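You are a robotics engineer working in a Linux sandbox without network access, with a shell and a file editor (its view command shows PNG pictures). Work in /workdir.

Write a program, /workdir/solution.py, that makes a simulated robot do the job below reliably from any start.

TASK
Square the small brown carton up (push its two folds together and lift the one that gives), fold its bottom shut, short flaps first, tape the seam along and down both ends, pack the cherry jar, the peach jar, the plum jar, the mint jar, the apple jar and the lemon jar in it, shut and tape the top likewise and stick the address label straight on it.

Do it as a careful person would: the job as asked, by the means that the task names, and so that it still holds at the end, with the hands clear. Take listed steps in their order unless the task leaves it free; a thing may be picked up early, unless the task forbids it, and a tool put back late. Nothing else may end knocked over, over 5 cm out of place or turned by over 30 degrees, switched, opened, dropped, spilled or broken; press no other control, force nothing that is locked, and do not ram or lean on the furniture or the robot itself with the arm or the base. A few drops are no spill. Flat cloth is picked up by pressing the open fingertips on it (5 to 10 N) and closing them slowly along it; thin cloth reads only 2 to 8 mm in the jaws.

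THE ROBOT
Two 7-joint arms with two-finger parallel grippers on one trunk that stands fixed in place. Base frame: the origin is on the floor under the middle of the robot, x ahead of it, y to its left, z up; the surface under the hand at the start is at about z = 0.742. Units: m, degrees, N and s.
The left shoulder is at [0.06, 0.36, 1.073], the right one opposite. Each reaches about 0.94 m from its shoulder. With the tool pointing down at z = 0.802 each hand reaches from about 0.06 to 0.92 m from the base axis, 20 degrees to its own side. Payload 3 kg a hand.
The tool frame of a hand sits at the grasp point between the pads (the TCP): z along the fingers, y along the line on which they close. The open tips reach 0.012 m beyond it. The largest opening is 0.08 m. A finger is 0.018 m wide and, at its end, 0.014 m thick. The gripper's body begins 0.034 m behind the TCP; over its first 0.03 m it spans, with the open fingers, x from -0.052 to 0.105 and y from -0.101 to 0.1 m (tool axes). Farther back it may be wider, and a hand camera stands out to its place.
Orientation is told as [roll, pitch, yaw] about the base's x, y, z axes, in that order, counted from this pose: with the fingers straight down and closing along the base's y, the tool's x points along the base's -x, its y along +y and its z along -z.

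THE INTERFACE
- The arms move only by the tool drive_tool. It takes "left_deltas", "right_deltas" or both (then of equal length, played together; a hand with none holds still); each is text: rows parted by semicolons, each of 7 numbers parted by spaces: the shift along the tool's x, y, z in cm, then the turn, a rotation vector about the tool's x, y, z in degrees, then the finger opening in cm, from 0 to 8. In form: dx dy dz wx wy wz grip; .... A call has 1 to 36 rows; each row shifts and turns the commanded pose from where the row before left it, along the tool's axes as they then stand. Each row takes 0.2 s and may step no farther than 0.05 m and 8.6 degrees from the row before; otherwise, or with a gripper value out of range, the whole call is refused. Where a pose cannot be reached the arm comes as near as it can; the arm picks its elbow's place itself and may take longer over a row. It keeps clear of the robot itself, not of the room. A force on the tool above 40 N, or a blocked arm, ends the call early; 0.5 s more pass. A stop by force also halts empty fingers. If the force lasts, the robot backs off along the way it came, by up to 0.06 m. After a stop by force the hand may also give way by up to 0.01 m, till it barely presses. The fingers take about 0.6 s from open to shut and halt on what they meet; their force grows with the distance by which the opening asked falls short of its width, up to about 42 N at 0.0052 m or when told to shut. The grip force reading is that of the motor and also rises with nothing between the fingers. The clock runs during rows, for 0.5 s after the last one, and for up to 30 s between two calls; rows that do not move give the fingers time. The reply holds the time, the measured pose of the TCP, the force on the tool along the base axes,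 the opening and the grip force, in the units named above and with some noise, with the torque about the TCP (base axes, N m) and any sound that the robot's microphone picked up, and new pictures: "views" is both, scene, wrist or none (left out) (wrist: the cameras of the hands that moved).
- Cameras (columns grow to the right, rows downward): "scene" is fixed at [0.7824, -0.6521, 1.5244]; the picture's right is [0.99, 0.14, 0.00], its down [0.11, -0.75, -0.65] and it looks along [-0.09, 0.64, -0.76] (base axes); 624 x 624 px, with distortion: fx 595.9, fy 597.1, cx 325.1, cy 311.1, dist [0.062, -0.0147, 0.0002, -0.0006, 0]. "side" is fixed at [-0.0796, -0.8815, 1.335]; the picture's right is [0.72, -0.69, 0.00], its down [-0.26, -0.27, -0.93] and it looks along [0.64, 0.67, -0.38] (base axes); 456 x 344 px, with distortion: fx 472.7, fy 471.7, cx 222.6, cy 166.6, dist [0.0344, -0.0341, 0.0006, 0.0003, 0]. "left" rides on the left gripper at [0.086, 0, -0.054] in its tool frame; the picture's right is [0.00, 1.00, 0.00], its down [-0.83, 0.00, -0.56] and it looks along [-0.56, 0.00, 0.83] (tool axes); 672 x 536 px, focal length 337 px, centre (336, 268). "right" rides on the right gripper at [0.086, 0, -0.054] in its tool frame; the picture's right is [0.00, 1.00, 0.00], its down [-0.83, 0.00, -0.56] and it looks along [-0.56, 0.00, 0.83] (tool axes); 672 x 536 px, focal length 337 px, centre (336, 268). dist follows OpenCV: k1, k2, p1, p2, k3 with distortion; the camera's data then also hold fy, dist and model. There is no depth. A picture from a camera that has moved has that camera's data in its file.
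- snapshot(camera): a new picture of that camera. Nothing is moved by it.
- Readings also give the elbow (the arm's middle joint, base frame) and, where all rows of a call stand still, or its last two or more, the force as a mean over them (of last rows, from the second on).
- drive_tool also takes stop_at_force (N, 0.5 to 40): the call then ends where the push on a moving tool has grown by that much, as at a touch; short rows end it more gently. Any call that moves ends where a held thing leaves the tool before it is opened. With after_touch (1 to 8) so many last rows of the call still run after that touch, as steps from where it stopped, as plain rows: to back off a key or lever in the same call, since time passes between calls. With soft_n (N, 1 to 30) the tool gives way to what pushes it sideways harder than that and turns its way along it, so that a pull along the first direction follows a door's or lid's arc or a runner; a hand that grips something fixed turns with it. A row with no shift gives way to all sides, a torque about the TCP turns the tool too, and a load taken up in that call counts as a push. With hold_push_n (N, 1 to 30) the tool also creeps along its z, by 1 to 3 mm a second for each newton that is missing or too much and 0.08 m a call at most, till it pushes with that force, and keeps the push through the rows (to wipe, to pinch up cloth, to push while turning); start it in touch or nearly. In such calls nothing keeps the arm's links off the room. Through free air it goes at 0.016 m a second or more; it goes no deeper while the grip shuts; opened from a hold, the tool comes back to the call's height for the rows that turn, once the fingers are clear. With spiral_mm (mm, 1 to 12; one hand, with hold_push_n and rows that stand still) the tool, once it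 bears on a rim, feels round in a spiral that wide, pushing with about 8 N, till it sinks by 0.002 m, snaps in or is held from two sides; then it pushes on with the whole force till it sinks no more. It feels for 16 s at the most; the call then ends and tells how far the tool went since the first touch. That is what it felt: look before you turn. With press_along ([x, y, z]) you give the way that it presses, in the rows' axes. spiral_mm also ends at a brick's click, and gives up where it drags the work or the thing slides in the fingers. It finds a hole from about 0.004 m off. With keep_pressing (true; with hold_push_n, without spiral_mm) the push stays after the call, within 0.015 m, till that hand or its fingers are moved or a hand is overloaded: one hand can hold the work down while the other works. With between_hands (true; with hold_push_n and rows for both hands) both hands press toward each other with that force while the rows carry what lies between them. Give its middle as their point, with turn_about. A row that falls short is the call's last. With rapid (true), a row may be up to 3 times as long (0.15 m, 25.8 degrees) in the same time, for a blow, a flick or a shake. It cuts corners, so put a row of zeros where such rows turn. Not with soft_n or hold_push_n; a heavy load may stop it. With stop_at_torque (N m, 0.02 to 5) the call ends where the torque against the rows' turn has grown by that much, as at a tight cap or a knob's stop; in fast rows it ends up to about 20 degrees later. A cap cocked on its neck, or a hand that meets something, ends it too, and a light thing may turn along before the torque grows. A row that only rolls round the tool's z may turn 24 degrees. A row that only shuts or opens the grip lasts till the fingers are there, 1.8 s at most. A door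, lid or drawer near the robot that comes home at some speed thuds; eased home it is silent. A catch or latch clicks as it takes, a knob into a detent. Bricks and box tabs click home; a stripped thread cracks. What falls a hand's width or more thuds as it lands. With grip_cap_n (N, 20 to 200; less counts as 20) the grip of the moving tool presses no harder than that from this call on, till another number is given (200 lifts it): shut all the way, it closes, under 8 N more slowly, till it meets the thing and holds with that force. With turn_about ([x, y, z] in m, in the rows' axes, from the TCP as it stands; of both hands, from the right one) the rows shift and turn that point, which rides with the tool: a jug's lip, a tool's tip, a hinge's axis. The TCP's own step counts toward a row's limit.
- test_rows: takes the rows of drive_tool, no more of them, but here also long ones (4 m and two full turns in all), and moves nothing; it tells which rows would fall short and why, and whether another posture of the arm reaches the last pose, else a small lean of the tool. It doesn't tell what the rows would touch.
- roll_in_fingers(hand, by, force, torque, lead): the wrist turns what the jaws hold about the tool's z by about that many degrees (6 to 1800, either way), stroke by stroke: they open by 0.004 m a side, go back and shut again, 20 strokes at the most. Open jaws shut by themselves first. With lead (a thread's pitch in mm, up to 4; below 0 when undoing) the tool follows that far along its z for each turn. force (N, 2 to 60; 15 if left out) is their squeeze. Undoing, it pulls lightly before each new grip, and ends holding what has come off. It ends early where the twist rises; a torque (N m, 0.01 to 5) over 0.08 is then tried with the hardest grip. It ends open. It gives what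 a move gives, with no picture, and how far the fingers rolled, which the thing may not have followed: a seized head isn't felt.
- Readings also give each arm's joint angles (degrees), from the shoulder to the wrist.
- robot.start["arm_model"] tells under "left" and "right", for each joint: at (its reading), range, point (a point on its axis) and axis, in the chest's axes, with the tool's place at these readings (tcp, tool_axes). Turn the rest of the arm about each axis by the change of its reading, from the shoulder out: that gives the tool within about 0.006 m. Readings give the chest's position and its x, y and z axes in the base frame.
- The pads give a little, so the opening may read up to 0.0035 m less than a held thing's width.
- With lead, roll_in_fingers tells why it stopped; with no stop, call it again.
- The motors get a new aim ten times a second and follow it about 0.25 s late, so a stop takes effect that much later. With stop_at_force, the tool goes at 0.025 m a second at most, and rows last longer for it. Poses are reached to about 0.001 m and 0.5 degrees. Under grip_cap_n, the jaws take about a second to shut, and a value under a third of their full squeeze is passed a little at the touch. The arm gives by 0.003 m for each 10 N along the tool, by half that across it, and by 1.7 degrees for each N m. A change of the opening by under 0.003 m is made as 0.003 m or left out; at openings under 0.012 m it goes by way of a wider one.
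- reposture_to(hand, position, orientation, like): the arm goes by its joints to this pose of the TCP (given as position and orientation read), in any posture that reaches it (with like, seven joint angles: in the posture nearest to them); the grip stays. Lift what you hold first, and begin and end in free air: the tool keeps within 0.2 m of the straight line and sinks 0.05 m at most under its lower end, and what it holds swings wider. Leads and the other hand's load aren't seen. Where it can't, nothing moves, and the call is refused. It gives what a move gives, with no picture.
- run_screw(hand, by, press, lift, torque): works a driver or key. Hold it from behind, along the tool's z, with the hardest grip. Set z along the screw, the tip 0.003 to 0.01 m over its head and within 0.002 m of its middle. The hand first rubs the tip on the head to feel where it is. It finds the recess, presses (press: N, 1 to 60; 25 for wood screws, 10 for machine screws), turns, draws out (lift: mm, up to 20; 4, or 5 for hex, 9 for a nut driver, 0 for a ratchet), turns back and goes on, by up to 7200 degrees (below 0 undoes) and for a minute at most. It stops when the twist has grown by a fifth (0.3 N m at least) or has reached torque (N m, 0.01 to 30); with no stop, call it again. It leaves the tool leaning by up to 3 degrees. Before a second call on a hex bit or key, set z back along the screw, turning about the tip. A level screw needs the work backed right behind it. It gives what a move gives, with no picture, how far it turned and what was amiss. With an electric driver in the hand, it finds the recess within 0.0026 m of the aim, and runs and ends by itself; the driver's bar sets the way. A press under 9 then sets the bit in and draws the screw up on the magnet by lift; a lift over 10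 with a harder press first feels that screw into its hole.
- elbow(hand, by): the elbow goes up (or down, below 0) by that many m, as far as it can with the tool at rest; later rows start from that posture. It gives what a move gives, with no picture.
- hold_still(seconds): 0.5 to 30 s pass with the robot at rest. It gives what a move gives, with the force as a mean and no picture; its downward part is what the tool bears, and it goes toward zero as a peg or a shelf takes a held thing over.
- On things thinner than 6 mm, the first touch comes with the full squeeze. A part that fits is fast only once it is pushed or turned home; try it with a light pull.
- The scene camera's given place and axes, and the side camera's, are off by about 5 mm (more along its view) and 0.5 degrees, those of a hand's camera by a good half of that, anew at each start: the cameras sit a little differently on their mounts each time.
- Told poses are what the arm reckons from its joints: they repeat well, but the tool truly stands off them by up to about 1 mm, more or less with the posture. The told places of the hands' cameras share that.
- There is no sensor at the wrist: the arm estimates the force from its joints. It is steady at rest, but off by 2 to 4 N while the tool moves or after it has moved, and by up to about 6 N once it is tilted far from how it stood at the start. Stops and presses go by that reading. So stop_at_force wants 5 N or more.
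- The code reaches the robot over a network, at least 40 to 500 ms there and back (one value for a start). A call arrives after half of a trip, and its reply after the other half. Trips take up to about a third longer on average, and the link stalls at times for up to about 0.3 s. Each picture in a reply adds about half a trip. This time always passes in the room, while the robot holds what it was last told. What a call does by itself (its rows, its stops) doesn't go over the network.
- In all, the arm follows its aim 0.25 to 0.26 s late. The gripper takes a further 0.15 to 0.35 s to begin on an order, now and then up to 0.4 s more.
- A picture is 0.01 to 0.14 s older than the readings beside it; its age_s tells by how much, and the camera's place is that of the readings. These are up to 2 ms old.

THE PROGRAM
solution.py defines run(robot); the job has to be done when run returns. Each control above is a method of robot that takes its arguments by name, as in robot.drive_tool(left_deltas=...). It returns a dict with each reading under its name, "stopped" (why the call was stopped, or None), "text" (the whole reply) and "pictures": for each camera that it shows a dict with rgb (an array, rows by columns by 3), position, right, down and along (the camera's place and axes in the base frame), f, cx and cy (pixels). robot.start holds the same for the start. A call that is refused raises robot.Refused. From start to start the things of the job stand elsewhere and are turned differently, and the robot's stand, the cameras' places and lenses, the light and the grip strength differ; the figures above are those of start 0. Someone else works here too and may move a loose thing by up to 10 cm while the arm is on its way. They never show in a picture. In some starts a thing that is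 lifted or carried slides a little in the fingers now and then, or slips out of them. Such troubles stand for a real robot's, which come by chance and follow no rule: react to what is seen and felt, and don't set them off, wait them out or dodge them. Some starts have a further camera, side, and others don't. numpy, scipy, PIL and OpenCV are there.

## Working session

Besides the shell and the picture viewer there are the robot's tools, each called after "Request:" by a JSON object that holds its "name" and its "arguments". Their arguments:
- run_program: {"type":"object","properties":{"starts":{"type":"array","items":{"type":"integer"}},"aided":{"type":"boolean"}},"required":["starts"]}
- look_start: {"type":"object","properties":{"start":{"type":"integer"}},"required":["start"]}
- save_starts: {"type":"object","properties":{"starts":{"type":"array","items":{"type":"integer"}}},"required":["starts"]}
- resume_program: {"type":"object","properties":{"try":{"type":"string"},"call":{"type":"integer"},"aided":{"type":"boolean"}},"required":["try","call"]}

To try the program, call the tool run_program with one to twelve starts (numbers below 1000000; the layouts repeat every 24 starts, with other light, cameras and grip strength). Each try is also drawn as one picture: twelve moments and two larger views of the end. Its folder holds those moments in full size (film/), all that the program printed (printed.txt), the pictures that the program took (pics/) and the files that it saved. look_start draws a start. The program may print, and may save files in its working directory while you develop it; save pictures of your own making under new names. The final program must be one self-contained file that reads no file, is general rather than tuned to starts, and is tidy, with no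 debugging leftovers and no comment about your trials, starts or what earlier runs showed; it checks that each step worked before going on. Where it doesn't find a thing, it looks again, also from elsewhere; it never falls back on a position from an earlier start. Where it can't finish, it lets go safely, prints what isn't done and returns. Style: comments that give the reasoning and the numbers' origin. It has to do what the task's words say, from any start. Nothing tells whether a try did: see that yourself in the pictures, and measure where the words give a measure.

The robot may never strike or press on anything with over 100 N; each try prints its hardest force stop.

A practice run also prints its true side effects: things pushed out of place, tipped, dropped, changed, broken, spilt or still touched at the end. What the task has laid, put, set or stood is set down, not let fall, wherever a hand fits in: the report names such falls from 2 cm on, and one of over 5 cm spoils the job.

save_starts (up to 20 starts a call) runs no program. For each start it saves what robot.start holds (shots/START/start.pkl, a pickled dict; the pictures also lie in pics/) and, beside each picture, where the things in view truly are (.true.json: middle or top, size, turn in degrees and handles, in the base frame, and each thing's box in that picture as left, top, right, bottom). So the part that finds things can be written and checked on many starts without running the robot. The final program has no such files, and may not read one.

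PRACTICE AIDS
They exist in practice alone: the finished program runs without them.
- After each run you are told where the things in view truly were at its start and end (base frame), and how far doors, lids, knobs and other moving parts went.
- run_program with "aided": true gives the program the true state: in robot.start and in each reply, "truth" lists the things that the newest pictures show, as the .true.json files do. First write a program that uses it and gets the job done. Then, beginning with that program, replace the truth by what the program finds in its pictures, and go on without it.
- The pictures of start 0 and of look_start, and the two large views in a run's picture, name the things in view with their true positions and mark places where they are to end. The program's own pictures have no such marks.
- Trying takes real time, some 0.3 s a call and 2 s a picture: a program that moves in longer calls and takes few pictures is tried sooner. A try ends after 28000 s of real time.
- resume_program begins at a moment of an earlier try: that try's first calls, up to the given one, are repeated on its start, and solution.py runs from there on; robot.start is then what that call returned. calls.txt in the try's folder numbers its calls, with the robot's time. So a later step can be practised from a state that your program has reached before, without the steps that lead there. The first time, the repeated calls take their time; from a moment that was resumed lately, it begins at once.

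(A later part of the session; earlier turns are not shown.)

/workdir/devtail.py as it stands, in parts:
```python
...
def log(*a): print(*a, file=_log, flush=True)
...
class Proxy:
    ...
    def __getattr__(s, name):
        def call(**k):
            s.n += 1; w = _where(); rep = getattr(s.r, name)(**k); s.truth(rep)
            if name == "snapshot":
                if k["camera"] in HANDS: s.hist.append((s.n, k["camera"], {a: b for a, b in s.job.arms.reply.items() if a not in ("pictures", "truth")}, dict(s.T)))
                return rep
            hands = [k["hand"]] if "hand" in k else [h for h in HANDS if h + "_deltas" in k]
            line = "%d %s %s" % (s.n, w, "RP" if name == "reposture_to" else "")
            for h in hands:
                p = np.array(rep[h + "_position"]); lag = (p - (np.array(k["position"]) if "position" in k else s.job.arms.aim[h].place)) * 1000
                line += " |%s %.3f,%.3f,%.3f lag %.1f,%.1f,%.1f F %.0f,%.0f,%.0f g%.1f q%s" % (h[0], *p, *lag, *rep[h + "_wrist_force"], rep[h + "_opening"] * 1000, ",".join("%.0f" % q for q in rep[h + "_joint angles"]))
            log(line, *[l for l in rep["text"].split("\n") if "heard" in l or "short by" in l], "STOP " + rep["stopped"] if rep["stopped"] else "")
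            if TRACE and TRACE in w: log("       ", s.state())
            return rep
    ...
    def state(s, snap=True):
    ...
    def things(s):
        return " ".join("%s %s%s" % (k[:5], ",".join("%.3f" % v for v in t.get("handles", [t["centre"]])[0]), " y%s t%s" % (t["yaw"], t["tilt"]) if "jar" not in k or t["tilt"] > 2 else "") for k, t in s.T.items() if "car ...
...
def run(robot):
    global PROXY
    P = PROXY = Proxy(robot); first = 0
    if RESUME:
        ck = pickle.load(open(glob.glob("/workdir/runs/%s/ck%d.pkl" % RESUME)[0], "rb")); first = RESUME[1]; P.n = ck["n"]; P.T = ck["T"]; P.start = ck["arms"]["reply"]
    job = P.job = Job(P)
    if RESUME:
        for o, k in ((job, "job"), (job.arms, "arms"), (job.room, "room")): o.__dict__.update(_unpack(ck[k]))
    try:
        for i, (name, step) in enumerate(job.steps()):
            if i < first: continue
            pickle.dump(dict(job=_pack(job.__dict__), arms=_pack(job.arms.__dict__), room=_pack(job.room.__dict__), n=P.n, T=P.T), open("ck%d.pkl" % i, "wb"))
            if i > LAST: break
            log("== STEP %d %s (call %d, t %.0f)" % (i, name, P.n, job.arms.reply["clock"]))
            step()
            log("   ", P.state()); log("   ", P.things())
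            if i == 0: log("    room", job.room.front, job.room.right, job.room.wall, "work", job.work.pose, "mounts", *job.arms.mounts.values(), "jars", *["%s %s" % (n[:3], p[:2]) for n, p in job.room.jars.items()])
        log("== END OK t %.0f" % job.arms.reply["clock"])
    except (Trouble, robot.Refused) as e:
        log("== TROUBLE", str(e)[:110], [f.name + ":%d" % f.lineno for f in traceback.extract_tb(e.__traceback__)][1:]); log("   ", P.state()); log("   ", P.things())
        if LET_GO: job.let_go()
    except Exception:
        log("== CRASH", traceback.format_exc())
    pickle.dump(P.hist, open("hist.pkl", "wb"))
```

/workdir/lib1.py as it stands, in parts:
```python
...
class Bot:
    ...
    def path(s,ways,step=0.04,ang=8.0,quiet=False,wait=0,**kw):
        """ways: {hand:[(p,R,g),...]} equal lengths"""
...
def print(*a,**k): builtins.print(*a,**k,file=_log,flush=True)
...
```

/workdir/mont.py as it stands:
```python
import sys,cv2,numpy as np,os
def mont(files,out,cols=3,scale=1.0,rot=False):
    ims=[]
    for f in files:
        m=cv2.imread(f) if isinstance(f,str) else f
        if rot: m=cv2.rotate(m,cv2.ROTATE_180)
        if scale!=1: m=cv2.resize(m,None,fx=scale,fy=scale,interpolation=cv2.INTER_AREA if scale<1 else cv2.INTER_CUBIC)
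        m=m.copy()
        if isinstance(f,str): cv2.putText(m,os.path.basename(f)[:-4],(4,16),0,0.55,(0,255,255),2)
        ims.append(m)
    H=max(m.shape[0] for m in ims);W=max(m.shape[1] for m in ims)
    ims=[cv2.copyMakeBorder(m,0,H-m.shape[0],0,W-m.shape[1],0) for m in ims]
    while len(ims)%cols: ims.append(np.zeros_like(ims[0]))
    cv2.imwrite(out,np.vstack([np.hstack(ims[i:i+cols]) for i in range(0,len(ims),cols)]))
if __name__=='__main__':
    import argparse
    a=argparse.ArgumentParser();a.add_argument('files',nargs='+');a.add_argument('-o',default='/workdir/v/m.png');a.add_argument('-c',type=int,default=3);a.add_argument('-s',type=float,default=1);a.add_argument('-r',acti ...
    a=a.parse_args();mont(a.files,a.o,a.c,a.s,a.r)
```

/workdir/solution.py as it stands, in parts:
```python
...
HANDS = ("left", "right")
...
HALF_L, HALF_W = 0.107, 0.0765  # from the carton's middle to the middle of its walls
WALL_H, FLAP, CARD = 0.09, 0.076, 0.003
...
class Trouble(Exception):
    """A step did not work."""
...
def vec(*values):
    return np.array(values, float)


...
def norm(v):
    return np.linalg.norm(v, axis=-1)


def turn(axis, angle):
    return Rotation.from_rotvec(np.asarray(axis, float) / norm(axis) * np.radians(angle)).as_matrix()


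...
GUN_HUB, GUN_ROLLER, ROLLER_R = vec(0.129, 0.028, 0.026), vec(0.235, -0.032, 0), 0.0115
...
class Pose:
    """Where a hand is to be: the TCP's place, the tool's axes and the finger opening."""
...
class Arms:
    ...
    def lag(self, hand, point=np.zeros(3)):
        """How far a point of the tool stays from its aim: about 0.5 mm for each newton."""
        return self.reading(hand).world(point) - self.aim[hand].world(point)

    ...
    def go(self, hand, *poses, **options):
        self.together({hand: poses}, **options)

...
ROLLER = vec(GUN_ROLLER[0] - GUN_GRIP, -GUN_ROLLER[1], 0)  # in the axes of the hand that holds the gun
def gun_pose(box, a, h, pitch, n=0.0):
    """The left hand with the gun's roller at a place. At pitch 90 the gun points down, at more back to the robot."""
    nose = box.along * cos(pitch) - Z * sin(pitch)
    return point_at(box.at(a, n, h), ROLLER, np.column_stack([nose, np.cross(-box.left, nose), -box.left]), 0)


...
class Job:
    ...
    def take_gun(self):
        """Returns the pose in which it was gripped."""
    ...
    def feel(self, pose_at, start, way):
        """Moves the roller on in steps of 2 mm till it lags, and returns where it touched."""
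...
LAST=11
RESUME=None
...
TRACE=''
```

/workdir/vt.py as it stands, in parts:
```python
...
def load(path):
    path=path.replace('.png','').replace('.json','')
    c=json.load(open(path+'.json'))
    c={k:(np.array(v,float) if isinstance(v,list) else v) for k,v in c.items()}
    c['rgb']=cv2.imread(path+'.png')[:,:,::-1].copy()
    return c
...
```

```bash
cd /workdir; for s in 12 14 16 18 23; do echo "#### $s"; Q=1 ./C 058_start$s "STEP 4" "/STEP 5/" | grep -A1 -E "LOC|:1153|:1158  .r|:1164" | grep -v "^--" | cut -c1-150; done; cat > v/f.py <<'E'
import sys,glob,cv2,numpy as np
sys.path.insert(0,'/workdir')
from mont import mont
ims=[]
for a in sys.argv[2:]:
    run,_,k=a.partition(':')
    f=sorted(glob.glob(f'/workdir/runs/{run}/pics/*'+(k or 'scene')+'*.png'))[-1]
    ims.append(cv2.imread(f)); print(f)
mont(ims,'/workdir/v/m.png',cols=int(sys.argv[1]),scale=1,rot=False)
E
python3 v/f.py 2 058_start13 058_start20 058_start22 058_start15
```

```text
#### 12
  LOC find_box:887 top_outline .6089 .0645 21.3 [-80.3 -81.6  -0.3] share 0.77
      TRUTH box .6105 .0660 .8630 psi 21.4 age 0 ctn [.638, -.006, .863] y21.0 t90 riwa 90 bawa 90 ribo 62 babo -84 lebo 62 lewa 90 frbo -83
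131 :1153  |r .635,-.001,.924 lag 0.4,0.1,8.0 g79.3 
132 :1158  |l .517,.227,.917 lag -1.6,-1.2,1.3 g80.1 
135 :1158  |r .709,-.096,.913 lag -0.0,-0.3,-0.5 g79.8 
136 :1159  |r .651,.051,.925 lag -0.1,-0.4,3.5 g79.6 
137 :1164  |r .637,.073,.926 lag 0.8,-0.2,8.7 g79.8 
138 :1167  |l .529,.199,1.006 lag 0.2,-1.1,1.0 g80.1 
  LOC find_box:887 top_outline .6185 .0599 23.7 [87.7 73.8  0. ] share 0.98
      TRUTH box .6160 .0600 .8630 psi 23.7 age 0 ctn [.644, -.011, .863] y24.0 t90 riwa 88 bawa 92 ribo 90 babo 90 lebo 90 lewa 88 frbo 90
#### 14
  LOC find_box:887 top_outline .6079 .0543 19.4 [-79.4 -82.   -0.6] share 0.71
      TRUTH box .6100 .0560 .8630 psi 19.1 age 0 ctn [.636, -.016, .863] y19.0 t90 lebo 61 frbo -83 lewa 91 ribo 60 babo -82 riwa 91 bawa 89
133 :1153  |r .632,-.011,.925 lag 0.7,0.6,8.4 g79.2 
134 :1158  |l .521,.220,.917 lag -1.8,-0.8,0.4 g79.6 
137 :1158  |r .702,-.109,.912 lag -0.2,0.2,-0.7 g80.0 
138 :1159  |r .651,.040,.926 lag 0.4,-0.1,3.8 g80.0 
139 :1164  |r .636,.062,.926 lag 0.8,0.3,8.7 g80.0 
140 :1167  |l .532,.192,1.005 lag -0.3,-1.0,-0.1 g79.6 
  LOC find_box:887 top_outline .6196 .0522 20.9 [92.4 87.3  0.7] share 0.91
      TRUTH box .6175 .0525 .8630 psi 21.2 age 0 ctn [.644, -0.02, .863] y21.0 t90 lebo 90 frbo 90 lewa 89 ribo 90 babo 90 riwa 89 bawa 91
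#### 16
  LOC find_box:887 top_outline .6147 .0507 19.3 [-81.4 -83.    1.3] share 0.69
      TRUTH box .6140 .0490 .8630 psi 19.1 age 0 ctn [0.64, -.023, .863] y19.0 t90 ribo 61 babo -83 riwa 90 lebo 61 bawa 90 lewa 90 frbo -82
130 :1153  |r .639,-.015,.923 lag 1.0,0.8,7.0 g80.1 
131 :1158  |l .530,.217,.914 lag -0.2,-0.4,0.5 g80.1 
134 :1158  |r .710,-.112,.912 lag 0.5,0.9,-0.0 g80.1 
135 :1159  |r .657,.036,.925 lag 0.5,-0.2,3.0 g80.1 
136 :1164  |r .643,.059,.925 lag 0.7,0.6,7.8 g80.1 
137 :1167  |l .539,.189,1.005 lag -0.4,-0.2,0.2 g80.1 
  LOC find_box:887 top_outline .6154 .0475 20.0 [87.6 90.  -0. ] share 0.92
      TRUTH box .6135 .0470 .8630 psi 19.7 age 0 ctn [.637, -.026, .863] y20.0 t90 ribo 90 babo 90 riwa 88 lebo 90 bawa 92 lewa 88 frbo 90
#### 18
  LOC find_box:887 top_outline .6168 .0344 19.8 [-81.2 -85.6  -1.7] share 0.80
      TRUTH box .6165 .0335 .8630 psi 20.0 age 0 ctn [.645, -.038, .863] y20.0 t90 ribo 61 babo -82 lebo 62 lewa 92 frbo -83 riwa 92 bawa 88
143 :1153  |r .641,-.031,.922 lag 0.9,1.0,5.8 g79.7 
144 :1158  |l .530,.200,.915 lag -0.7,-0.0,0.6 g79.7 
147 :1158  |r .713,-.129,.908 lag -0.1,-0.2,-0.6 g79.9 
148 :1159  |r .659,.020,.926 lag 0.3,-0.1,4.0 g79.9 
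149 :1164  |r .645,.043,.926 lag 0.6,0.5,8.9 g79.9 
150 :1167  |l .539,.172,1.005 lag -1.1,-0.4,-0.1 g79.7 
  LOC find_box:887 top_outline .6207 .0308 21.5 [85.7 90.  -0. ] share 0.90
      TRUTH box .6200 .0325 .8630 psi 21.1 age 0 ctn [0.65, -.039, .863] y21.0 t90 ribo 90 babo 90 lebo 90 lewa 92 frbo 90 riwa 92 bawa 88
#### 23
  LOC find_box:887 top_outline .6089 .0175 18.5 [-83.9 -80.6   2.3] share 0.69
      TRUTH box .6080 .0190 .8630 psi 18.6 age 0 ctn [.631, -.054, .863] y19.0 t90 ribo 62 riwa 89 babo -83 bawa 91 lebo 60 lewa 89 frbo -81
130 :1153  |r .632,-.050,.924 lag 0.9,-0.9,8.0 g79.6 
131 :1158  |l .527,.186,.910 lag 1.0,-0.1,-1.1 g79.8 
134 :1158  |r .701,-.147,.916 lag 0.0,-0.2,0.8 g80.0 
135 :1159  |r .652,.002,.925 lag 0.9,0.0,3.3 g79.6 
136 :1164  |r .637,.025,.925 lag 0.7,0.6,8.1 g80.0 
137 :1167  |l .535,.157,1.004 lag -0.5,0.2,-0.6 g79.8 
  LOC find_box:887 top_outline .6093 .0158 18.8 [88.3 90.  -0. ] share 0.96
      TRUTH box .6070 .0165 .8630 psi 18.9 age 0 ctn [0.63, -.057, .863] y19.0 t90 ribo 90 riwa 89 babo 90 bawa 91 lebo 90 lewa 89 frbo 90
/workdir/runs/058_start13/pics/146_scene.png
/workdir/runs/058_start20/pics/149_scene.png
/workdir/runs/058_start22/pics/166_scene.png
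/workdir/runs/058_start15/pics/226_scene.png
```

View /workdir/v/m.png

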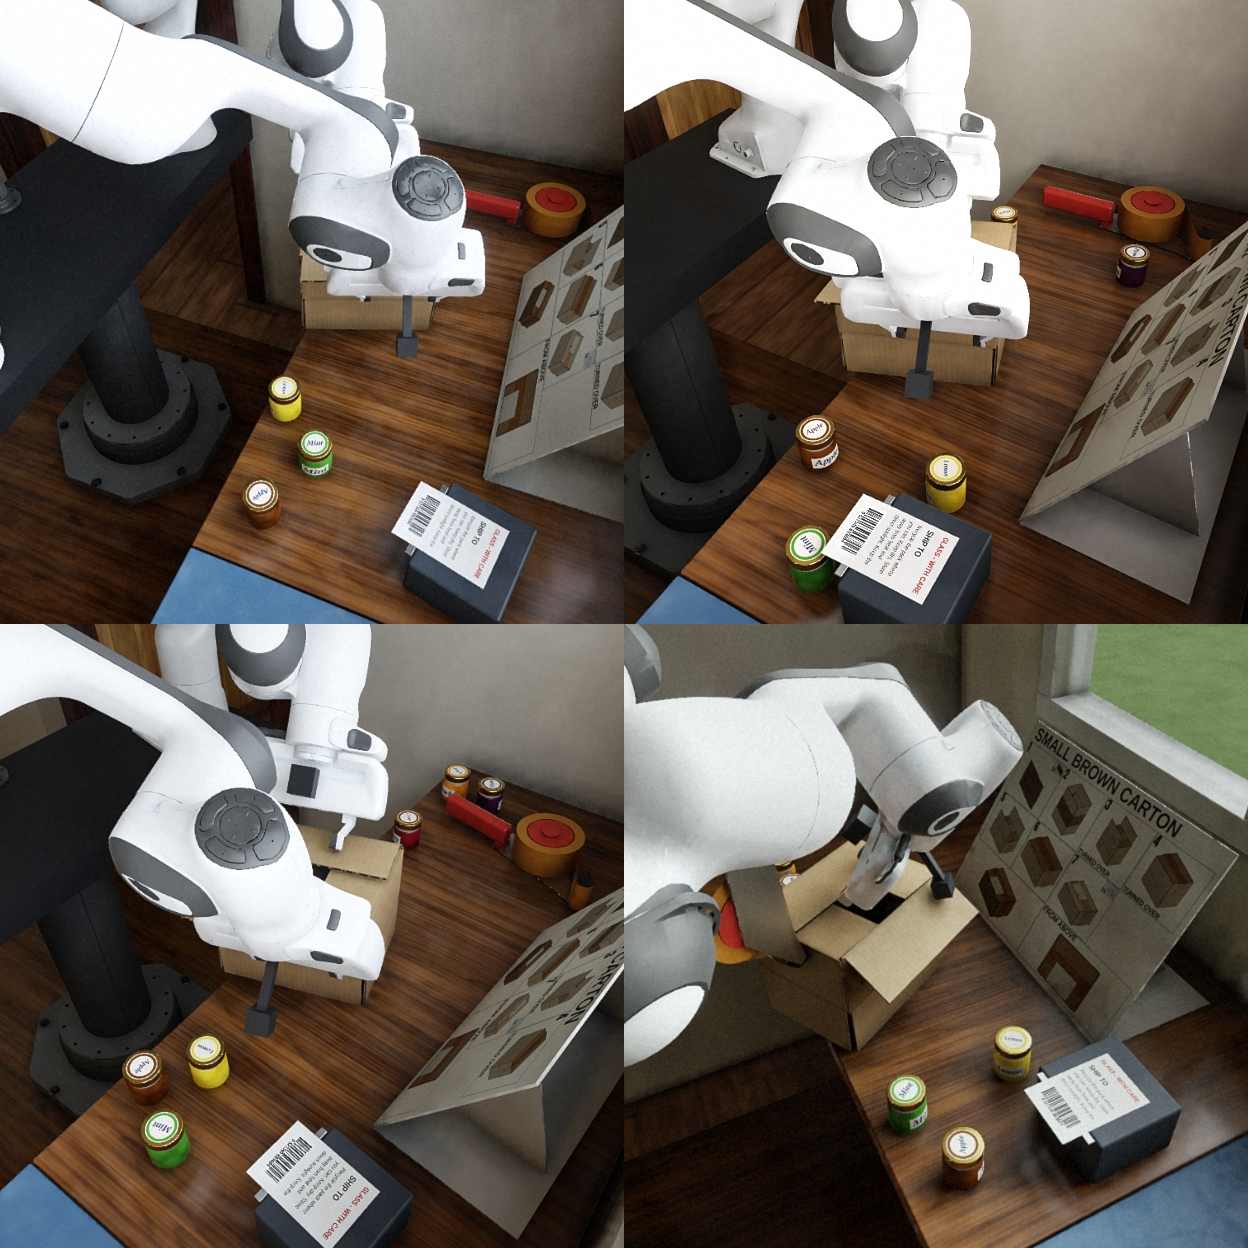

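```bash
cd /workdir; for s in 18 12 16; do echo "#### $s"; Q=1 ./C 058_start$s "STEP 9" "/STEP 10/" | grep -v "^== TROU" | cut -c1-170; done; for s in 12 16 18; do grep -E "STEP|TRUTH" runs/058_start$s/log.txt | sed -n '/STEP 4/,/STEP 9/p' | sed -E 's/.*psi ([-0-9.]+).*(lewa|riwa) ([0-9]+).*/\1:\3/; s/== STEP ([0-9]+).*/S\1/' | tr '\n' ' '; echo; done
```

```text
#### 18
== STEP 9 fold the top shut (call 341, t 628)
342 :1141 RP |r .476,-.020,.998 lag -0.6,0.5,0.0 g79.7 
343 :1142 RP |l .744,.088,.998 lag -0.0,0.0,-0.0 g79.7 
344 :1143  |l .744,.088,.898 lag 0.2,-0.5,0.6 g0.0 |r .476,-.022,.898 lag 0.2,-0.9,-0.3 g0.0 
345 :1144  |l .666,.049,.838 lag 1.2,-1.0,2.8 g0.0 |r .559,.015,.837 lag 0.4,0.9,1.7 g0.0 
346 :1145  |l .700,.060,.991 lag 0.2,-0.4,0.0 g0.0 |r .523,.001,.989 lag 0.3,-0.4,-0.6 g0.0 
347 :898  |l .566,.152,.985 lag -0.2,-1.6,0.4 g79.9 |r .658,-.091,.984 lag 1.2,-0.7,-0.5 g79.4 
  LOC find_box:887 top_outline .6113 .0314 20.3 [-82.4 -85.6   2.2] share 0.77
      TRUTH box .6110 .0300 .7890 psi 20.3 age 4 ctn [.636, -.043, .789] y-160.0 t90 lewa 92 frbo 90 leto 57 bawa 88 rito 58 bato -82 frto -82
351 :1152  |l .522,.211,.985 lag -1.1,-1.2,0.0 g79.9 |r .637,-.035,.949 lag 1.0,-0.6,-0.5 g79.4 
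352 :1153  |r .637,-.035,.849 lag 1.2,-0.9,6.8 g79.4 STOP row 10 (right hand): the force on the tool passed its limit at 40 N (the readings are from after the stop); the 
    TRUTH box .6110 .0300 .7890 psi 20.3 age 2 ctn [.636, -.043, .789] y-160.0 t90 ribo 90 lebo 90 lewa 92 frbo 90 riwa 92 leto 87 bawa 88 rito 88 bato -82 frto -82
#### 12
== STEP 9 fold the top shut (call 332, t 722)
333 :1141 RP |r .481,.009,.997 lag -0.3,-0.1,0.1 g79.6 
334 :1142 RP |l .742,.137,.997 lag 0.5,-0.1,0.5 g79.8 
335 :1143  |l .740,.137,.896 lag -0.9,-0.5,-0.3 g0.0 |r .481,.009,.897 lag 0.5,-0.1,-0.3 g0.0 
336 :1144  |l .667,.088,.837 lag 0.3,0.7,1.8 g0.0 |r .559,.056,.838 lag 0.1,0.7,2.4 g0.0 
337 :1145  |l .699,.104,.990 lag -0.3,0.2,-1.2 g0.0 |r .526,.038,.990 lag 0.6,-0.4,0.6 g0.0 
338 :898  |l .562,.191,.985 lag -0.9,-0.2,0.6 g79.8 |r .663,-.049,.984 lag 0.1,-0.5,-0.1 g80.1 
  LOC find_box:887 top_outline .6129 .0720 22.5 [-80.3 -81.2  -2.3] share 0.78
      TRUTH box .6150 .0730 .7890 psi 22.5 age 4 ctn [.647, .003, .789] y-158.0 t90 rito 58 riwa 88 bato -83 bawa 92 babo 90 frbo 90 leto 58 frto -82
342 :1152  |l .517,.249,.985 lag -0.8,0.5,0.7 g79.8 |r .640,.007,.950 lag 0.7,-0.1,0.3 g80.1 
343 :1153  |r .641,.007,.850 lag 0.8,0.1,7.3 g79.0 
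344 :1158  |l .517,.233,.842 lag -1.6,-0.2,0.8 g79.8 
345 :1159  |l .575,.096,.852 lag -1.3,1.2,6.8 g79.8 
346 :1156  |r .648,-.012,.899 lag 0.3,-0.5,0.1 g80.1 
347 :1158  |r .716,-.086,.840 lag 0.0,-0.0,0.1 g80.1 
348 :1159  |r .656,.060,.851 lag 0.6,-0.0,3.5 g80.1 
349 :1164  |r .639,.082,.852 lag -1.1,1.0,8.7 g79.8 
350 :1167  |l .529,.205,.932 lag -1.3,-0.7,0.8 g79.8 
351 :898  |l .562,.192,.985 lag -1.0,-0.4,0.4 g79.8 
  LOC find_box:887 top_outline .6219 .0736 24.5 [88.3 91.1  0. ] share 0.94
      TRUTH box .6215 .0750 .7890 psi 24.3 age 4 ctn [.655, .006, .789] y-156.0 t90 rito 90 bato 90 bawa 92 lebo 90 lewa 88 frbo 90 leto 90 frto 90
    TRUTH box .6215 .0750 .7890 psi 24.3 age 5 ctn [.655, .006, .789] y-156.0 t90 rito 90 bato 90 bawa 92 lebo 90 lewa 88 frbo 90 leto 90 frto 90
== STEP 10 tape the top (call 354, t 778)
#### 16
== STEP 9 fold the top shut (call 326, t 580)
327 :1141 RP |r .480,-.005,.997 lag -0.1,0.1,0.3 g79.8 
328 :1142 RP |l .746,.114,.997 lag 0.1,0.3,0.1 g79.8 
329 :1143  |l .746,.113,.897 lag 0.2,-0.6,0.5 g0.0 |r .480,-.005,.896 lag -0.6,0.1,-0.4 g0.0 
330 :1144  |l .670,.065,.837 lag 0.4,0.1,2.1 g0.0 |r .560,.041,.837 lag 0.2,0.5,2.2 g0.0 
331 :1145  |l .702,.082,.990 lag -0.3,0.3,-0.7 g0.0 |r .527,.022,.989 lag 0.5,-0.5,-0.4 g0.0 
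332 :898  |l .570,.175,.985 lag -0.3,-0.0,0.2 g80.1 |r .659,-.071,.984 lag 0.2,-1.0,-0.5 g79.5 
  LOC find_box:887 top_outline .6143 .0525 19.9 [-81.3 -81.9  -3.8] share 0.79
      TRUTH box .6145 .0515 .7890 psi 20.0 age 4 ctn [.643, -0.02, .789] y-160.0 t90 babo 90 riwa 88 bawa 92 leto 58 frto -81 rito 57 bato -82
336 :1152  |l .527,.234,.985 lag -0.3,0.3,0.2 g80.1 |r .638,-.014,.950 lag 0.1,-0.7,0.3 g79.5 
337 :1153  |r .639,-.013,.848 lag 0.9,0.3,5.3 g79.5 
338 :1158  |l .527,.218,.840 lag -0.4,-0.1,0.0 g80.1 
339 :1159  |l .578,.079,.851 lag -0.9,1.3,6.3 g79.8 
340 :1156  |r .644,-.032,.899 lag -0.6,0.0,0.0 g79.5 
341 :1158  |r .711,-.111,.839 lag 0.4,-0.4,-0.6 g79.5 
342 :1159  |r .658,.038,.851 lag 0.9,-0.5,2.9 g79.5 
343 :1164  |r .641,.062,.851 lag -0.8,1.4,7.8 g79.5 
344 :1167  |l .537,.190,.931 lag -0.6,-0.2,0.5 g80.1 
345 :898  |l .570,.174,.985 lag -0.4,-0.6,0.1 g80.1 
  LOC find_box:887 top_outline .6148 .0513 20.4 [89. 90.  0.] share 0.98
      TRUTH box .6150 .0520 .7890 psi 20.3 age 4 ctn [.644, -0.02, .789] y-160.0 t90 lebo 90 bawa 92 lewa 88 leto 90 frto 90 rito 90 bato 90
    TRUTH box .6150 .0520 .7890 psi 20.3 age 5 ctn [.644, -0.02, .789] y-160.0 t90 lebo 90 bawa 92 lewa 88 leto 90 frto 90 rito 90 bato 90
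== STEP 10 tape the top (call 348, t 625)
S4 21.4:90 23.7:88 23.7:88 S5 23.8:88 23.8:88 S6 20.3:88 S7 20.6:88 20.6:88 S8 22.5:88 22.5:88 S9 
S4 19.1:90 19.7:88 19.7:88 S5 20.0:88 20.0:88 S6 20.0:88 S7 19.6:88 19.6:88 S8 20.0:88 20.0:88 S9 
S4 20.0:92 21.1:92 21.1:92 S5 21.2:92 21.2:92 S6 20.2:92 S7 20.1:92 20.1:92 S8 20.6:92 20.6:92 S9 
```

```bash
cd /workdir; for s in 14 23 16 12; do echo "#### $s"; Q=1 ./C 058_start$s "STEP $([ $s = 16 ] && echo 10 || echo 5)" "/:1233/" | grep -v "^== TROU" | sed -n '/:1225/,$p'| head -16 | cut -c1-170; done
```

```text
#### 14
#### 23
#### 16
#### 12
```

```bash
cd /workdir; for s in 14 23 16 12; do echo "#### $s"; Q=1 ./C 058_start$s "STEP $([ $s = 16 ] && echo 10 || echo 5)" | grep -v "^== TROU" | grep -v -E " :11[89].|LOC take"| head -17 | cut -c1-150; done
```

```text
#### 14
== STEP 5 tape the bottom (call 144, t 259)
145 :1179 RP |l .736,.437,.981 lag 0.1,0.3,0.0 g79.6 
147 :1179 RP |l .749,.485,.981 lag -0.2,-0.5,0.4 g79.6 
154 :1223  |l .443,.069,1.153 lag 1.5,-0.8,-0.6 g22.0 
155 :1224  |l .461,-.010,1.040 lag 1.7,-0.6,-0.9 g22.0 
156 :1202  |l .468,-.007,1.040 lag 1.5,-0.4,-0.6 g22.0 
157 :1205  |l .470,-.006,1.040 lag 1.5,-0.4,-0.5 g22.0 
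158 :1205  |l .472,-.006,1.039 lag 1.4,-0.9,-1.1 g22.0 
159 :1205  |l .473,-.005,1.040 lag 0.7,-0.7,-0.7 g22.0 
160 :1205  |l .475,-.004,1.040 lag 1.6,-0.7,-0.4 g22.0 
161 :1205  |l .477,-.004,1.040 lag 1.1,-0.7,-0.7 g22.0 
162 :1205  |l .478,-.003,1.040 lag 0.0,-1.1,-0.5 g22.0 
163 :1227  |l .480,-.003,1.040 lag 0.7,-1.8,-0.8 g22.0 
164 :1228  |l .480,-.003,1.082 lag 1.1,-0.9,-0.4 g22.0 
    TRUTH box .6175 .0530 .8630 psi 21.4 age 17 ctn [.644, -.019, .863] y21.0 t90 lebo 90 frbo 90 ribo 90 babo 90 riwa 89 bawa 91
#### 23
== STEP 5 tape the bottom (call 141, t 258)
142 :1179 RP |l .717,.323,.981 lag -0.3,0.6,-0.1 g79.8 
144 :1179 RP |l .719,.373,.982 lag -0.1,-0.2,0.5 g79.8 
151 :1223  |l .432,.041,1.153 lag 0.2,0.8,-0.6 g22.0 
152 :1224  |l .447,-.040,1.041 lag 0.2,-0.2,0.2 g22.0 
153 :1202  |l .455,-.037,1.040 lag 0.6,-0.1,-0.2 g22.0 
154 :1205  |l .457,-.036,1.041 lag 0.7,0.2,0.6 g22.0 
155 :1205  |l .459,-.036,1.041 lag 1.1,-0.1,0.2 g22.0 
156 :1205  |l .461,-.035,1.041 lag 0.8,0.1,0.7 g22.0 
157 :1205  |l .462,-.035,1.041 lag 0.7,-0.7,0.1 g22.0 
158 :1205  |l .463,-.035,1.041 lag -0.2,-0.6,0.5 g22.0 
159 :1227  |l .465,-.034,1.040 lag -0.1,-0.6,-0.2 g22.0 
160 :1228  |l .465,-.034,1.083 lag -0.0,-0.6,0.5 g22.0 
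    TRUTH box .6075 .0165 .8630 psi 18.8 age 16 ctn [.631, -.057, .863] y19.0 t90 ribo 90 riwa 89 babo 90 bawa 91 lebo 90 frbo 90
#### 16
== STEP 10 tape the top (call 348, t 625)
349 :1179 RP |l .714,.459,.981 lag -0.2,0.3,0.0 g80.1 
351 :1179 RP |l .725,.509,.982 lag 0.1,0.5,0.8 g80.1 
358 :1223  |l .439,.070,1.080 lag 1.7,-0.9,0.8 g21.9 
359 :1224  |l .456,-.011,.968 lag 2.7,-2.0,1.2 g21.9 
360 :1202  |l .463,-.007,.968 lag 2.2,-1.6,1.2 g21.9 
361 :1205  |l .465,-.007,.968 lag 1.9,-1.8,1.4 g21.9 
362 :1205  |l .467,-.006,.968 lag 2.2,-1.7,1.0 g21.9 
363 :1205  |l .469,-.005,.968 lag 2.5,-1.9,1.2 g21.9 
364 :1205  |l .471,-.005,.968 lag 2.2,-2.1,1.1 g21.9 
365 :1205  |l .472,-.004,.968 lag 2.1,-2.0,1.3 g21.9 heard: rip 
366 :1205  |l .474,-.004,.968 lag 1.8,-2.1,1.0 g21.9 
367 :1227  |l .476,-.004,.968 lag 1.0,-2.8,1.4 g21.9 
368 :1228  |l .476,-.003,1.009 lag 1.7,-2.4,0.9 g21.9 
    TRUTH box .6150 .0520 .7890 psi 20.3 age 26 ctn [.644, -0.02, .789] y-160.0 t90 bawa 92 lewa 88 leto 90 frto 90 rito 90 bato 90
#### 12
== STEP 5 tape the bottom (call 142, t 320)
143 :1179 RP |l .761,.448,.981 lag 0.1,-0.5,0.3 g80.1 
145 :1179 RP |l .758,.499,.981 lag 0.5,-0.1,-0.5 g80.1 
152 :1223  |l .438,.071,1.155 lag -1.5,2.2,1.9 g22.1 
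153 :1224  |l .459,-.008,1.043 lag -2.1,1.5,2.4 g22.1 
154 :1202  |l .466,-.005,1.043 lag -2.4,1.1,2.9 g22.1 
155 :1205  |l .468,-.004,1.043 lag -2.0,1.3,2.6 g22.1 
156 :1205  |l .470,-.004,1.043 lag -2.3,0.7,2.5 g22.1 
157 :1205  |l .472,-.002,1.043 lag -2.0,1.7,2.4 g22.1 
158 :1205  |l .474,-.002,1.043 lag -1.8,1.1,2.6 g22.1 
159 :1205  |l .476,-.001,1.043 lag -1.6,1.0,2.2 g22.1 
160 :1205  |l .477,-.001,1.043 lag -2.2,0.5,2.1 g22.1 
161 :1227  |l .479,.001,1.043 lag -2.7,0.4,2.9 g22.1 
162 :1228  |l .479,.001,1.085 lag -2.9,0.9,2.4 g22.1 heard: rip 
163 :1231  |l .524,.021,1.115 lag -1.9,1.7,2.2 g22.1 
164 :1202  |l .524,.021,1.117 lag -2.1,1.5,2.3 g22.1 
165 :1205  |l .524,.021,1.115 lag -2.5,1.3,2.8 g22.1 
```

```bash
cd /workdir; ls runs/058_start14/pics | tail -4; ls runs/058_start14/film | tail -2; python3 - <<'E'
import cv2,glob
from mont import mont
ims=[]
for s in (14,23,16):
    m=cv2.imread(f'runs/058_start{s}/film.png'); ims.append(m[600:])
mont(ims,'v/m.png',cols=1,scale=1,rot=False)
E
```

```text
177_left.json
177_left.png
196_scene.json
196_scene.png
10_260s.png
11_294s.png
```

View /workdir/v/m.png

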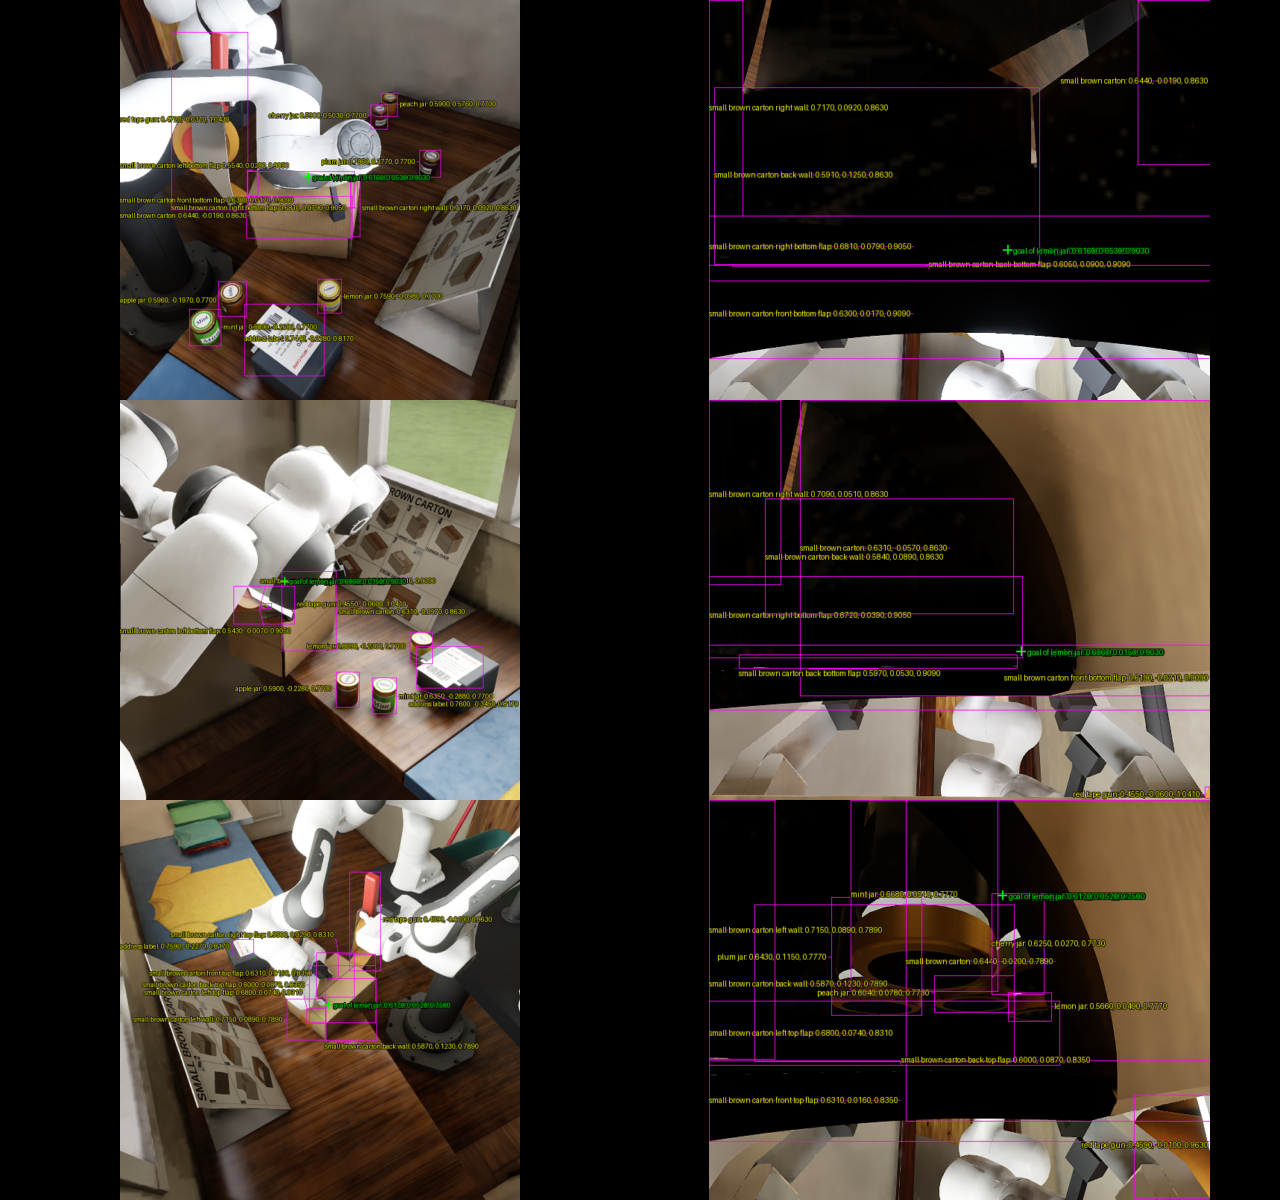

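```bash
cd /workdir; python3 - <<'E'
s=open('devtail.py').read()
s=s.replace('''        ck = pickle.load(open(glob.glob("/workdir/runs/%s/ck%d.pkl" % RESUME)[0], "rb")); first = RESUME[1];''','''        cks = [(pickle.load(open("/workdir/runs/%s/ck%d.pkl" % r, "rb")), r) for r in RESUME]
        ck, (src, first) = min(cks, key=lambda c: sum(norm(np.subtract(c[0]["arms"]["reply"][h + "_position"], robot.start[h + "_position"])) for h in HANDS) + 1e-4 * abs(c[0]["arms"]["reply"]["clock"] - robot.start.get("clock", 0)))
        log("resumed from", src, first);''')
s=s.replace('''            log(line,''','''            if "left" in hands and abs(rep["left_opening"] - 0.022) < 0.003 and "position" not in k:
                from_ = s.job.arms.reply; s.job.arms.reply = rep; A = s.job.arms; line += " ROL %.1f,%.1f,%.1f T%.2f" % (*(A.lag("left", ROLLER) @ s.job.box.axes * 1000), np.dot(rep["left_torque"], s.job.box.left)); A.reply = from_
            log(line,''')
s=s.replace('''    try:
        for i, (name''','''    try:
        if EXP: exec(EXP, dict(globals(), job=job, arms=job.arms, P=P, src=src if RESUME else None))
        for i, (name''')
open('devtail.py','w').write(s)
open('mk','w').write('''#!/usr/bin/env python3
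"""mk final | mk LAST [folder:step ...]   env: TRACE, LETGO, EXP=file"""
import sys,glob,pickle,os
src=''.join(open(f).read() for f in sorted(glob.glob('/workdir/src/*.py')))
if sys.argv[1]!='final':
    res=[(a.split(':')[0],int(a.split(':')[1])) for a in sys.argv[2:]]; E=os.environ
    src+=open('/workdir/devtail.py').read()+f'\\nLAST={int(sys.argv[1])}\\nRESUME={res}\\nLET_GO={bool(E.get("LETGO"))}\\nTRACE={E.get("TRACE","")!r}\\nEXP={open(E["EXP"]).read() if "EXP" in E else ""!r}\\n'
    for r in res: print(r,'resume call',pickle.load(open('/workdir/runs/%s/ck%d.pkl'%r,'rb'))['n'])
compile(src,'solution.py','exec'); open('/workdir/solution.py','w').write(src)
''')
E
cat > exp.py <<'E'
box=job.box
home=job.take_gun()
tail, touch = -0.053, HALF_L + CARD / 2 + ROLLER_R
def roll(*path, **options):
    arms.go("left", *[gun_pose(box, *point) for point in path], **options)
over = vec(0.62, box.origin[1] + 0.25, 1.1)
arms.go("left", Pose(over, turn(Y, 35) @ home.axes, 0), gun_pose(box, -0.128, 0.06, 90, 0.08))
roll((-touch - 0.02, 0.03, 90), (-touch - 0.02, tail, 90))
near = job.feel(lambda a: gun_pose(box, a, tail, 90), -touch - 0.012, 1)
log("near",near+touch)
roll((near + 0.005, tail, 90), step=0.002, wait=2)
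log(P.state())
roll((near + 0.005, -0.011, 90), step=0.008, wait=1)
log(P.state())
roll((near + 0.003, 0.001, 92), (near + 0.005, 0.009, 94), (near + 0.011, 0.015, 96), (near + 0.02, 0.017, 100), step=0.008)
log(P.state())
roll((near + 0.02, 0.05, 100), step=0.008)
log(P.state()); log(P.things())
raise Trouble("end")
E
EXP=exp.py ./mk 5 058_start14:5 058_start23:5
```

```text
('058_start14', 5) resume call 144
('058_start23', 5) resume call 141
```

Request:
{"name": "resume_program", "arguments": {"try": "058_start14", "call": 144, "aided": true}}

```text
start 14: the program ran to its end; ended at 299 s after 27 calls; force stops 0; side effects: gift carton is still touched; gift carton back bottom is still touched; gift carton front bottom is still touched; gift gun is still touched; picture: runs/059_start14/film.png
truly, at the start (base frame, m): small brown carton middle [0.635, 0.198, 0.744], turned -80.0 degrees; cherry jar middle [0.614, 0.364, 0.77], turned 38.0 degrees; small brown carton inside top [0.596, 0.191, 0.82], turned -80.0 degrees; peach jar middle [0.7, 0.362, 0.77], turned -178.0 degrees; plum jar middle [0.796, 0.377, 0.77], turned -17.0 degrees; mint jar middle [0.678, -0.116, 0.77], turned -1.0 degrees; apple jar middle [0.596, -0.197, 0.77], turned -48.0 degrees; lemon jar middle [0.893, -0.171, 0.77], turned 74.0 degrees; address label middle [0.744, -0.228, 0.817], turned -95.0 degrees; small brown carton left bottom flap middle [0.551, 0.214, 0.75], turned to 0.0 degrees (shut 90.0, open 0.0); small brown carton front bottom flap middle [0.553, 0.183, 0.744], turned to 0.0 degrees (shut 90.0, open 0.0); label feeder middle [0.77, -0.231, 0.779], turned -95.0 degrees; small brown carton left wall middle [0.63, 0.227, 0.75], turned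 to 2.0 degrees (shut 90.0, open 0.0); small brown carton right bottom flap middle [0.587, 0.007, 0.746], turned to -0.0 degrees (shut 90.0, open 0.0); small brown carton back bottom flap middle [0.578, 0.036, 0.753], turned to 0.0 degrees (shut 90.0, open 0.0); small brown carton right wall middle [0.666, 0.02, 0.746], turned to 2.0 degrees (shut 90.0, open 0.0)
truly, at the end (base frame, m): small brown carton middle [0.644, -0.019, 0.863], turned 21.0 degrees; cherry jar middle [0.59, 0.503, 0.77], turned 52.0 degrees; small brown carton inside top [0.617, 0.052, 0.903], turned 21.0 degrees; peach jar middle [0.59, 0.576, 0.77], turned -133.0 degrees; plum jar middle [0.796, 0.377, 0.77], turned -17.0 degrees; mint jar middle [0.589, -0.268, 0.77], turned 70.0 degrees; apple jar middle [0.596, -0.197, 0.77], turned -48.0 degrees; lemon jar middle [0.759, -0.098, 0.77], turned 52.0 degrees; address label middle [0.744, -0.228, 0.817], turned -95.0 degrees; small brown carton back bottom flap middle [0.605, 0.089, 0.909], turned to 90.3 degrees (shut 90.0, open 0.0); small brown carton front bottom flap middle [0.631, 0.016, 0.909], turned to 90.3 degrees (shut 90.0, open 0.0); small brown carton right bottom flap middle [0.682, 0.078, 0.905], turned to 90.0 degrees (shut 90.0, open 0.0); red tape gun middle [0.501, 0.005, 1.104], turned -157.0 degrees; small brown carton left bottom flap middle [0.554, 0.027, 0.905], turned to 90.0 degrees (shut 90.0, open 0.0); small brown carton back wall middle [0.591, 0.125, 0.863], turned to 91.2 degrees (shut 90.0, open 0.0); small brown carton right wall middle [0.717, 0.092, 0.863], turned to 88.8 degrees (shut 90.0, open 0.0)
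truly, parts that move: small brown carton left bottom flap turns from 90 (shut) to 0 (open) degrees: 0 at the start, 0 to 109.4 on the way, 90 at the end; small brown carton front bottom flap turns from 90 (shut) to 0 (open) degrees: 0 at the start, -150.3 to 90.3 on the way, 90.3 at the end; small brown carton left wall turns from 90 (shut) to 0 (open) degrees: 2 at the start, 2 to 135 on the way, 88.8 at the end; small brown carton right bottom flap turns from 90 (shut) to 0 (open) degrees: -0 at the start, -0 to 108.3 on the way, 90 at the end; small brown carton back bottom flap turns from 90 (shut) to 0 (open) degrees: 0 at the start, -147.9 to 90.5 on the way, 90.3 at the end; small brown carton right wall turns from 90 (shut) to 0 (open) degrees: 2 at the start, 2 to 135 on the way, 88.8 at the end; small brown carton left top flap turns from 90 (shut) to 0 (open) degrees: 0 at the start, -1.3 to 0 on the way, -1.3 at the end; small brown carton front top flap turns from 90 (shut) to 0 (open) degrees: 0 at the start, -0.1 to 5.8 on the way, 5.8 at the end
```

```bash
cd /workdir; ls -d runs/059*
```

```text
runs/059_start14
```

```bash
cd /workdir; Q=1 ./C 059_start14 "resumed" | cut -c1-170; ls runs/059_start14/pics | grep png | tail -6
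```

```text
resumed from 058_start14 5
145 :1179 RP |l .735,.437,.981 lag -0.0,0.1,-0.1 g79.6 
147 :1179 RP |l .749,.486,.982 lag 0.1,-0.1,0.6 g79.6 
  LOC take_gun:1181 gun_outline .6985 .4886 -3.4 [.011] share 0.89
149 :1188  |l .748,.486,.821 lag -0.7,0.1,-0.3 g50.4 
150 :1189  |l .748,.486,.771 lag -0.5,0.6,-0.4 g50.4 
151 :1190  |l .748,.486,.771 lag -0.7,0.1,0.1 g22.0 ROL -0.5,0.5,-0.2 T0.36 
152 :1192  |l .747,.486,.790 lag -1.4,0.7,-0.5 g22.0 ROL -1.1,1.0,-2.4 T0.40 
153 :1193  |l .748,.485,.920 lag -0.7,-0.1,-0.6 g22.0 ROL -0.8,0.0,-1.7 T0.33 
154   |l .442,.070,1.153 lag 0.5,0.2,-0.6 g22.0 ROL 0.5,0.1,-0.6 T-0.12 
155   |l .459,-.010,1.040 lag 0.4,-0.5,-0.8 g22.0 ROL 0.2,-0.6,-0.8 T-0.15 
156 :1202  |l .467,-.007,1.040 lag 0.0,-0.5,-0.7 g22.0 ROL -0.1,-0.4,-0.7 T-0.08 
157 :1205  |l .469,-.006,1.040 lag 0.3,-0.7,-0.7 g22.0 ROL 0.0,-0.7,-0.7 T-0.03 
158 :1205  |l .471,-.005,1.040 lag 0.4,-0.1,-0.8 g22.0 ROL 0.3,-0.2,-0.8 T-0.09 
159 :1205  |l .472,-.005,1.040 lag 0.0,-0.6,-0.9 g22.0 ROL -0.2,-0.6,-0.9 T-0.12 
160 :1205  |l .475,-.004,1.040 lag 0.7,-0.5,-0.8 g22.0 ROL 0.4,-0.7,-0.8 T-0.01 
161 :1205  |l .475,-.003,1.040 lag -0.5,-0.3,-1.0 g22.0 ROL -1.2,-0.2,-1.1 T0.11 
162 :1205  |l .477,-.003,1.039 lag -0.6,-1.0,-1.2 g22.0 ROL -3.4,-1.0,-1.6 T0.44 
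near -.0033095955221588147
163   |l .479,-.002,1.040 lag -0.3,-0.7,-0.6 g22.0 ROL -3.8,-0.9,-1.1 T0.51 
TRUTH box .6175 .0530 .8630 psi 21.4 age 16 ctn [.644, -.019, .863] y21.0 t90 lebo 90 frbo 90 ribo 90 babo 90 riwa 89 bawa 91
165   |l .478,-.002,1.081 lag -0.8,-0.8,-1.2 g22.0 ROL -4.0,-0.7,-1.7 T0.53 
TRUTH box .6175 .0530 .8630 psi 21.4 age 18 ctn [.644, -.019, .863] y21.0 t90 lebo 90 frbo 90 ribo 90 babo 90 riwa 89 bawa 91
167   |l .524,.015,1.112 lag 0.4,-0.3,-1.1 g22.0 ROL 0.9,-0.8,-1.1 T-0.22 
TRUTH box .6175 .0530 .8630 psi 21.4 age 20 ctn [.644, -.019, .863] y21.0 t90 lebo 90 frbo 90 ribo 90 babo 90 riwa 89 bawa 91
169   |l .524,.015,1.145 lag 0.6,-0.8,-1.1 g22.0 ROL 0.3,-1.3,-1.1 T-0.17 
TRUTH box .6175 .0530 .8630 psi 21.4 age 22 ctn [.644, -.019, .863] y21.0 t90 lebo 90 frbo 90 ribo 90 babo 90 riwa 89 bawa 91
cherr .590,.503,.770 peach .590,.576,.770 plum  .796,.377,.770 mint  .589,-.268,.770 apple .596,-.197,.770 lemon .759,-.098,.770 addre .744,-.228,.817 y-95.0 t0 red t .53
== TROUBLE end ['<module>:19']
    TRUTH box .6175 .0530 .8630 psi 21.4 age 23 ctn [.644, -.019, .863] y21.0 t90 lebo 90 frbo 90 ribo 90 babo 90 riwa 89 bawa 91
181_left.png
199_scene.png
201_scene.png
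203_scene.png
205_scene.png
206_scene.png
```

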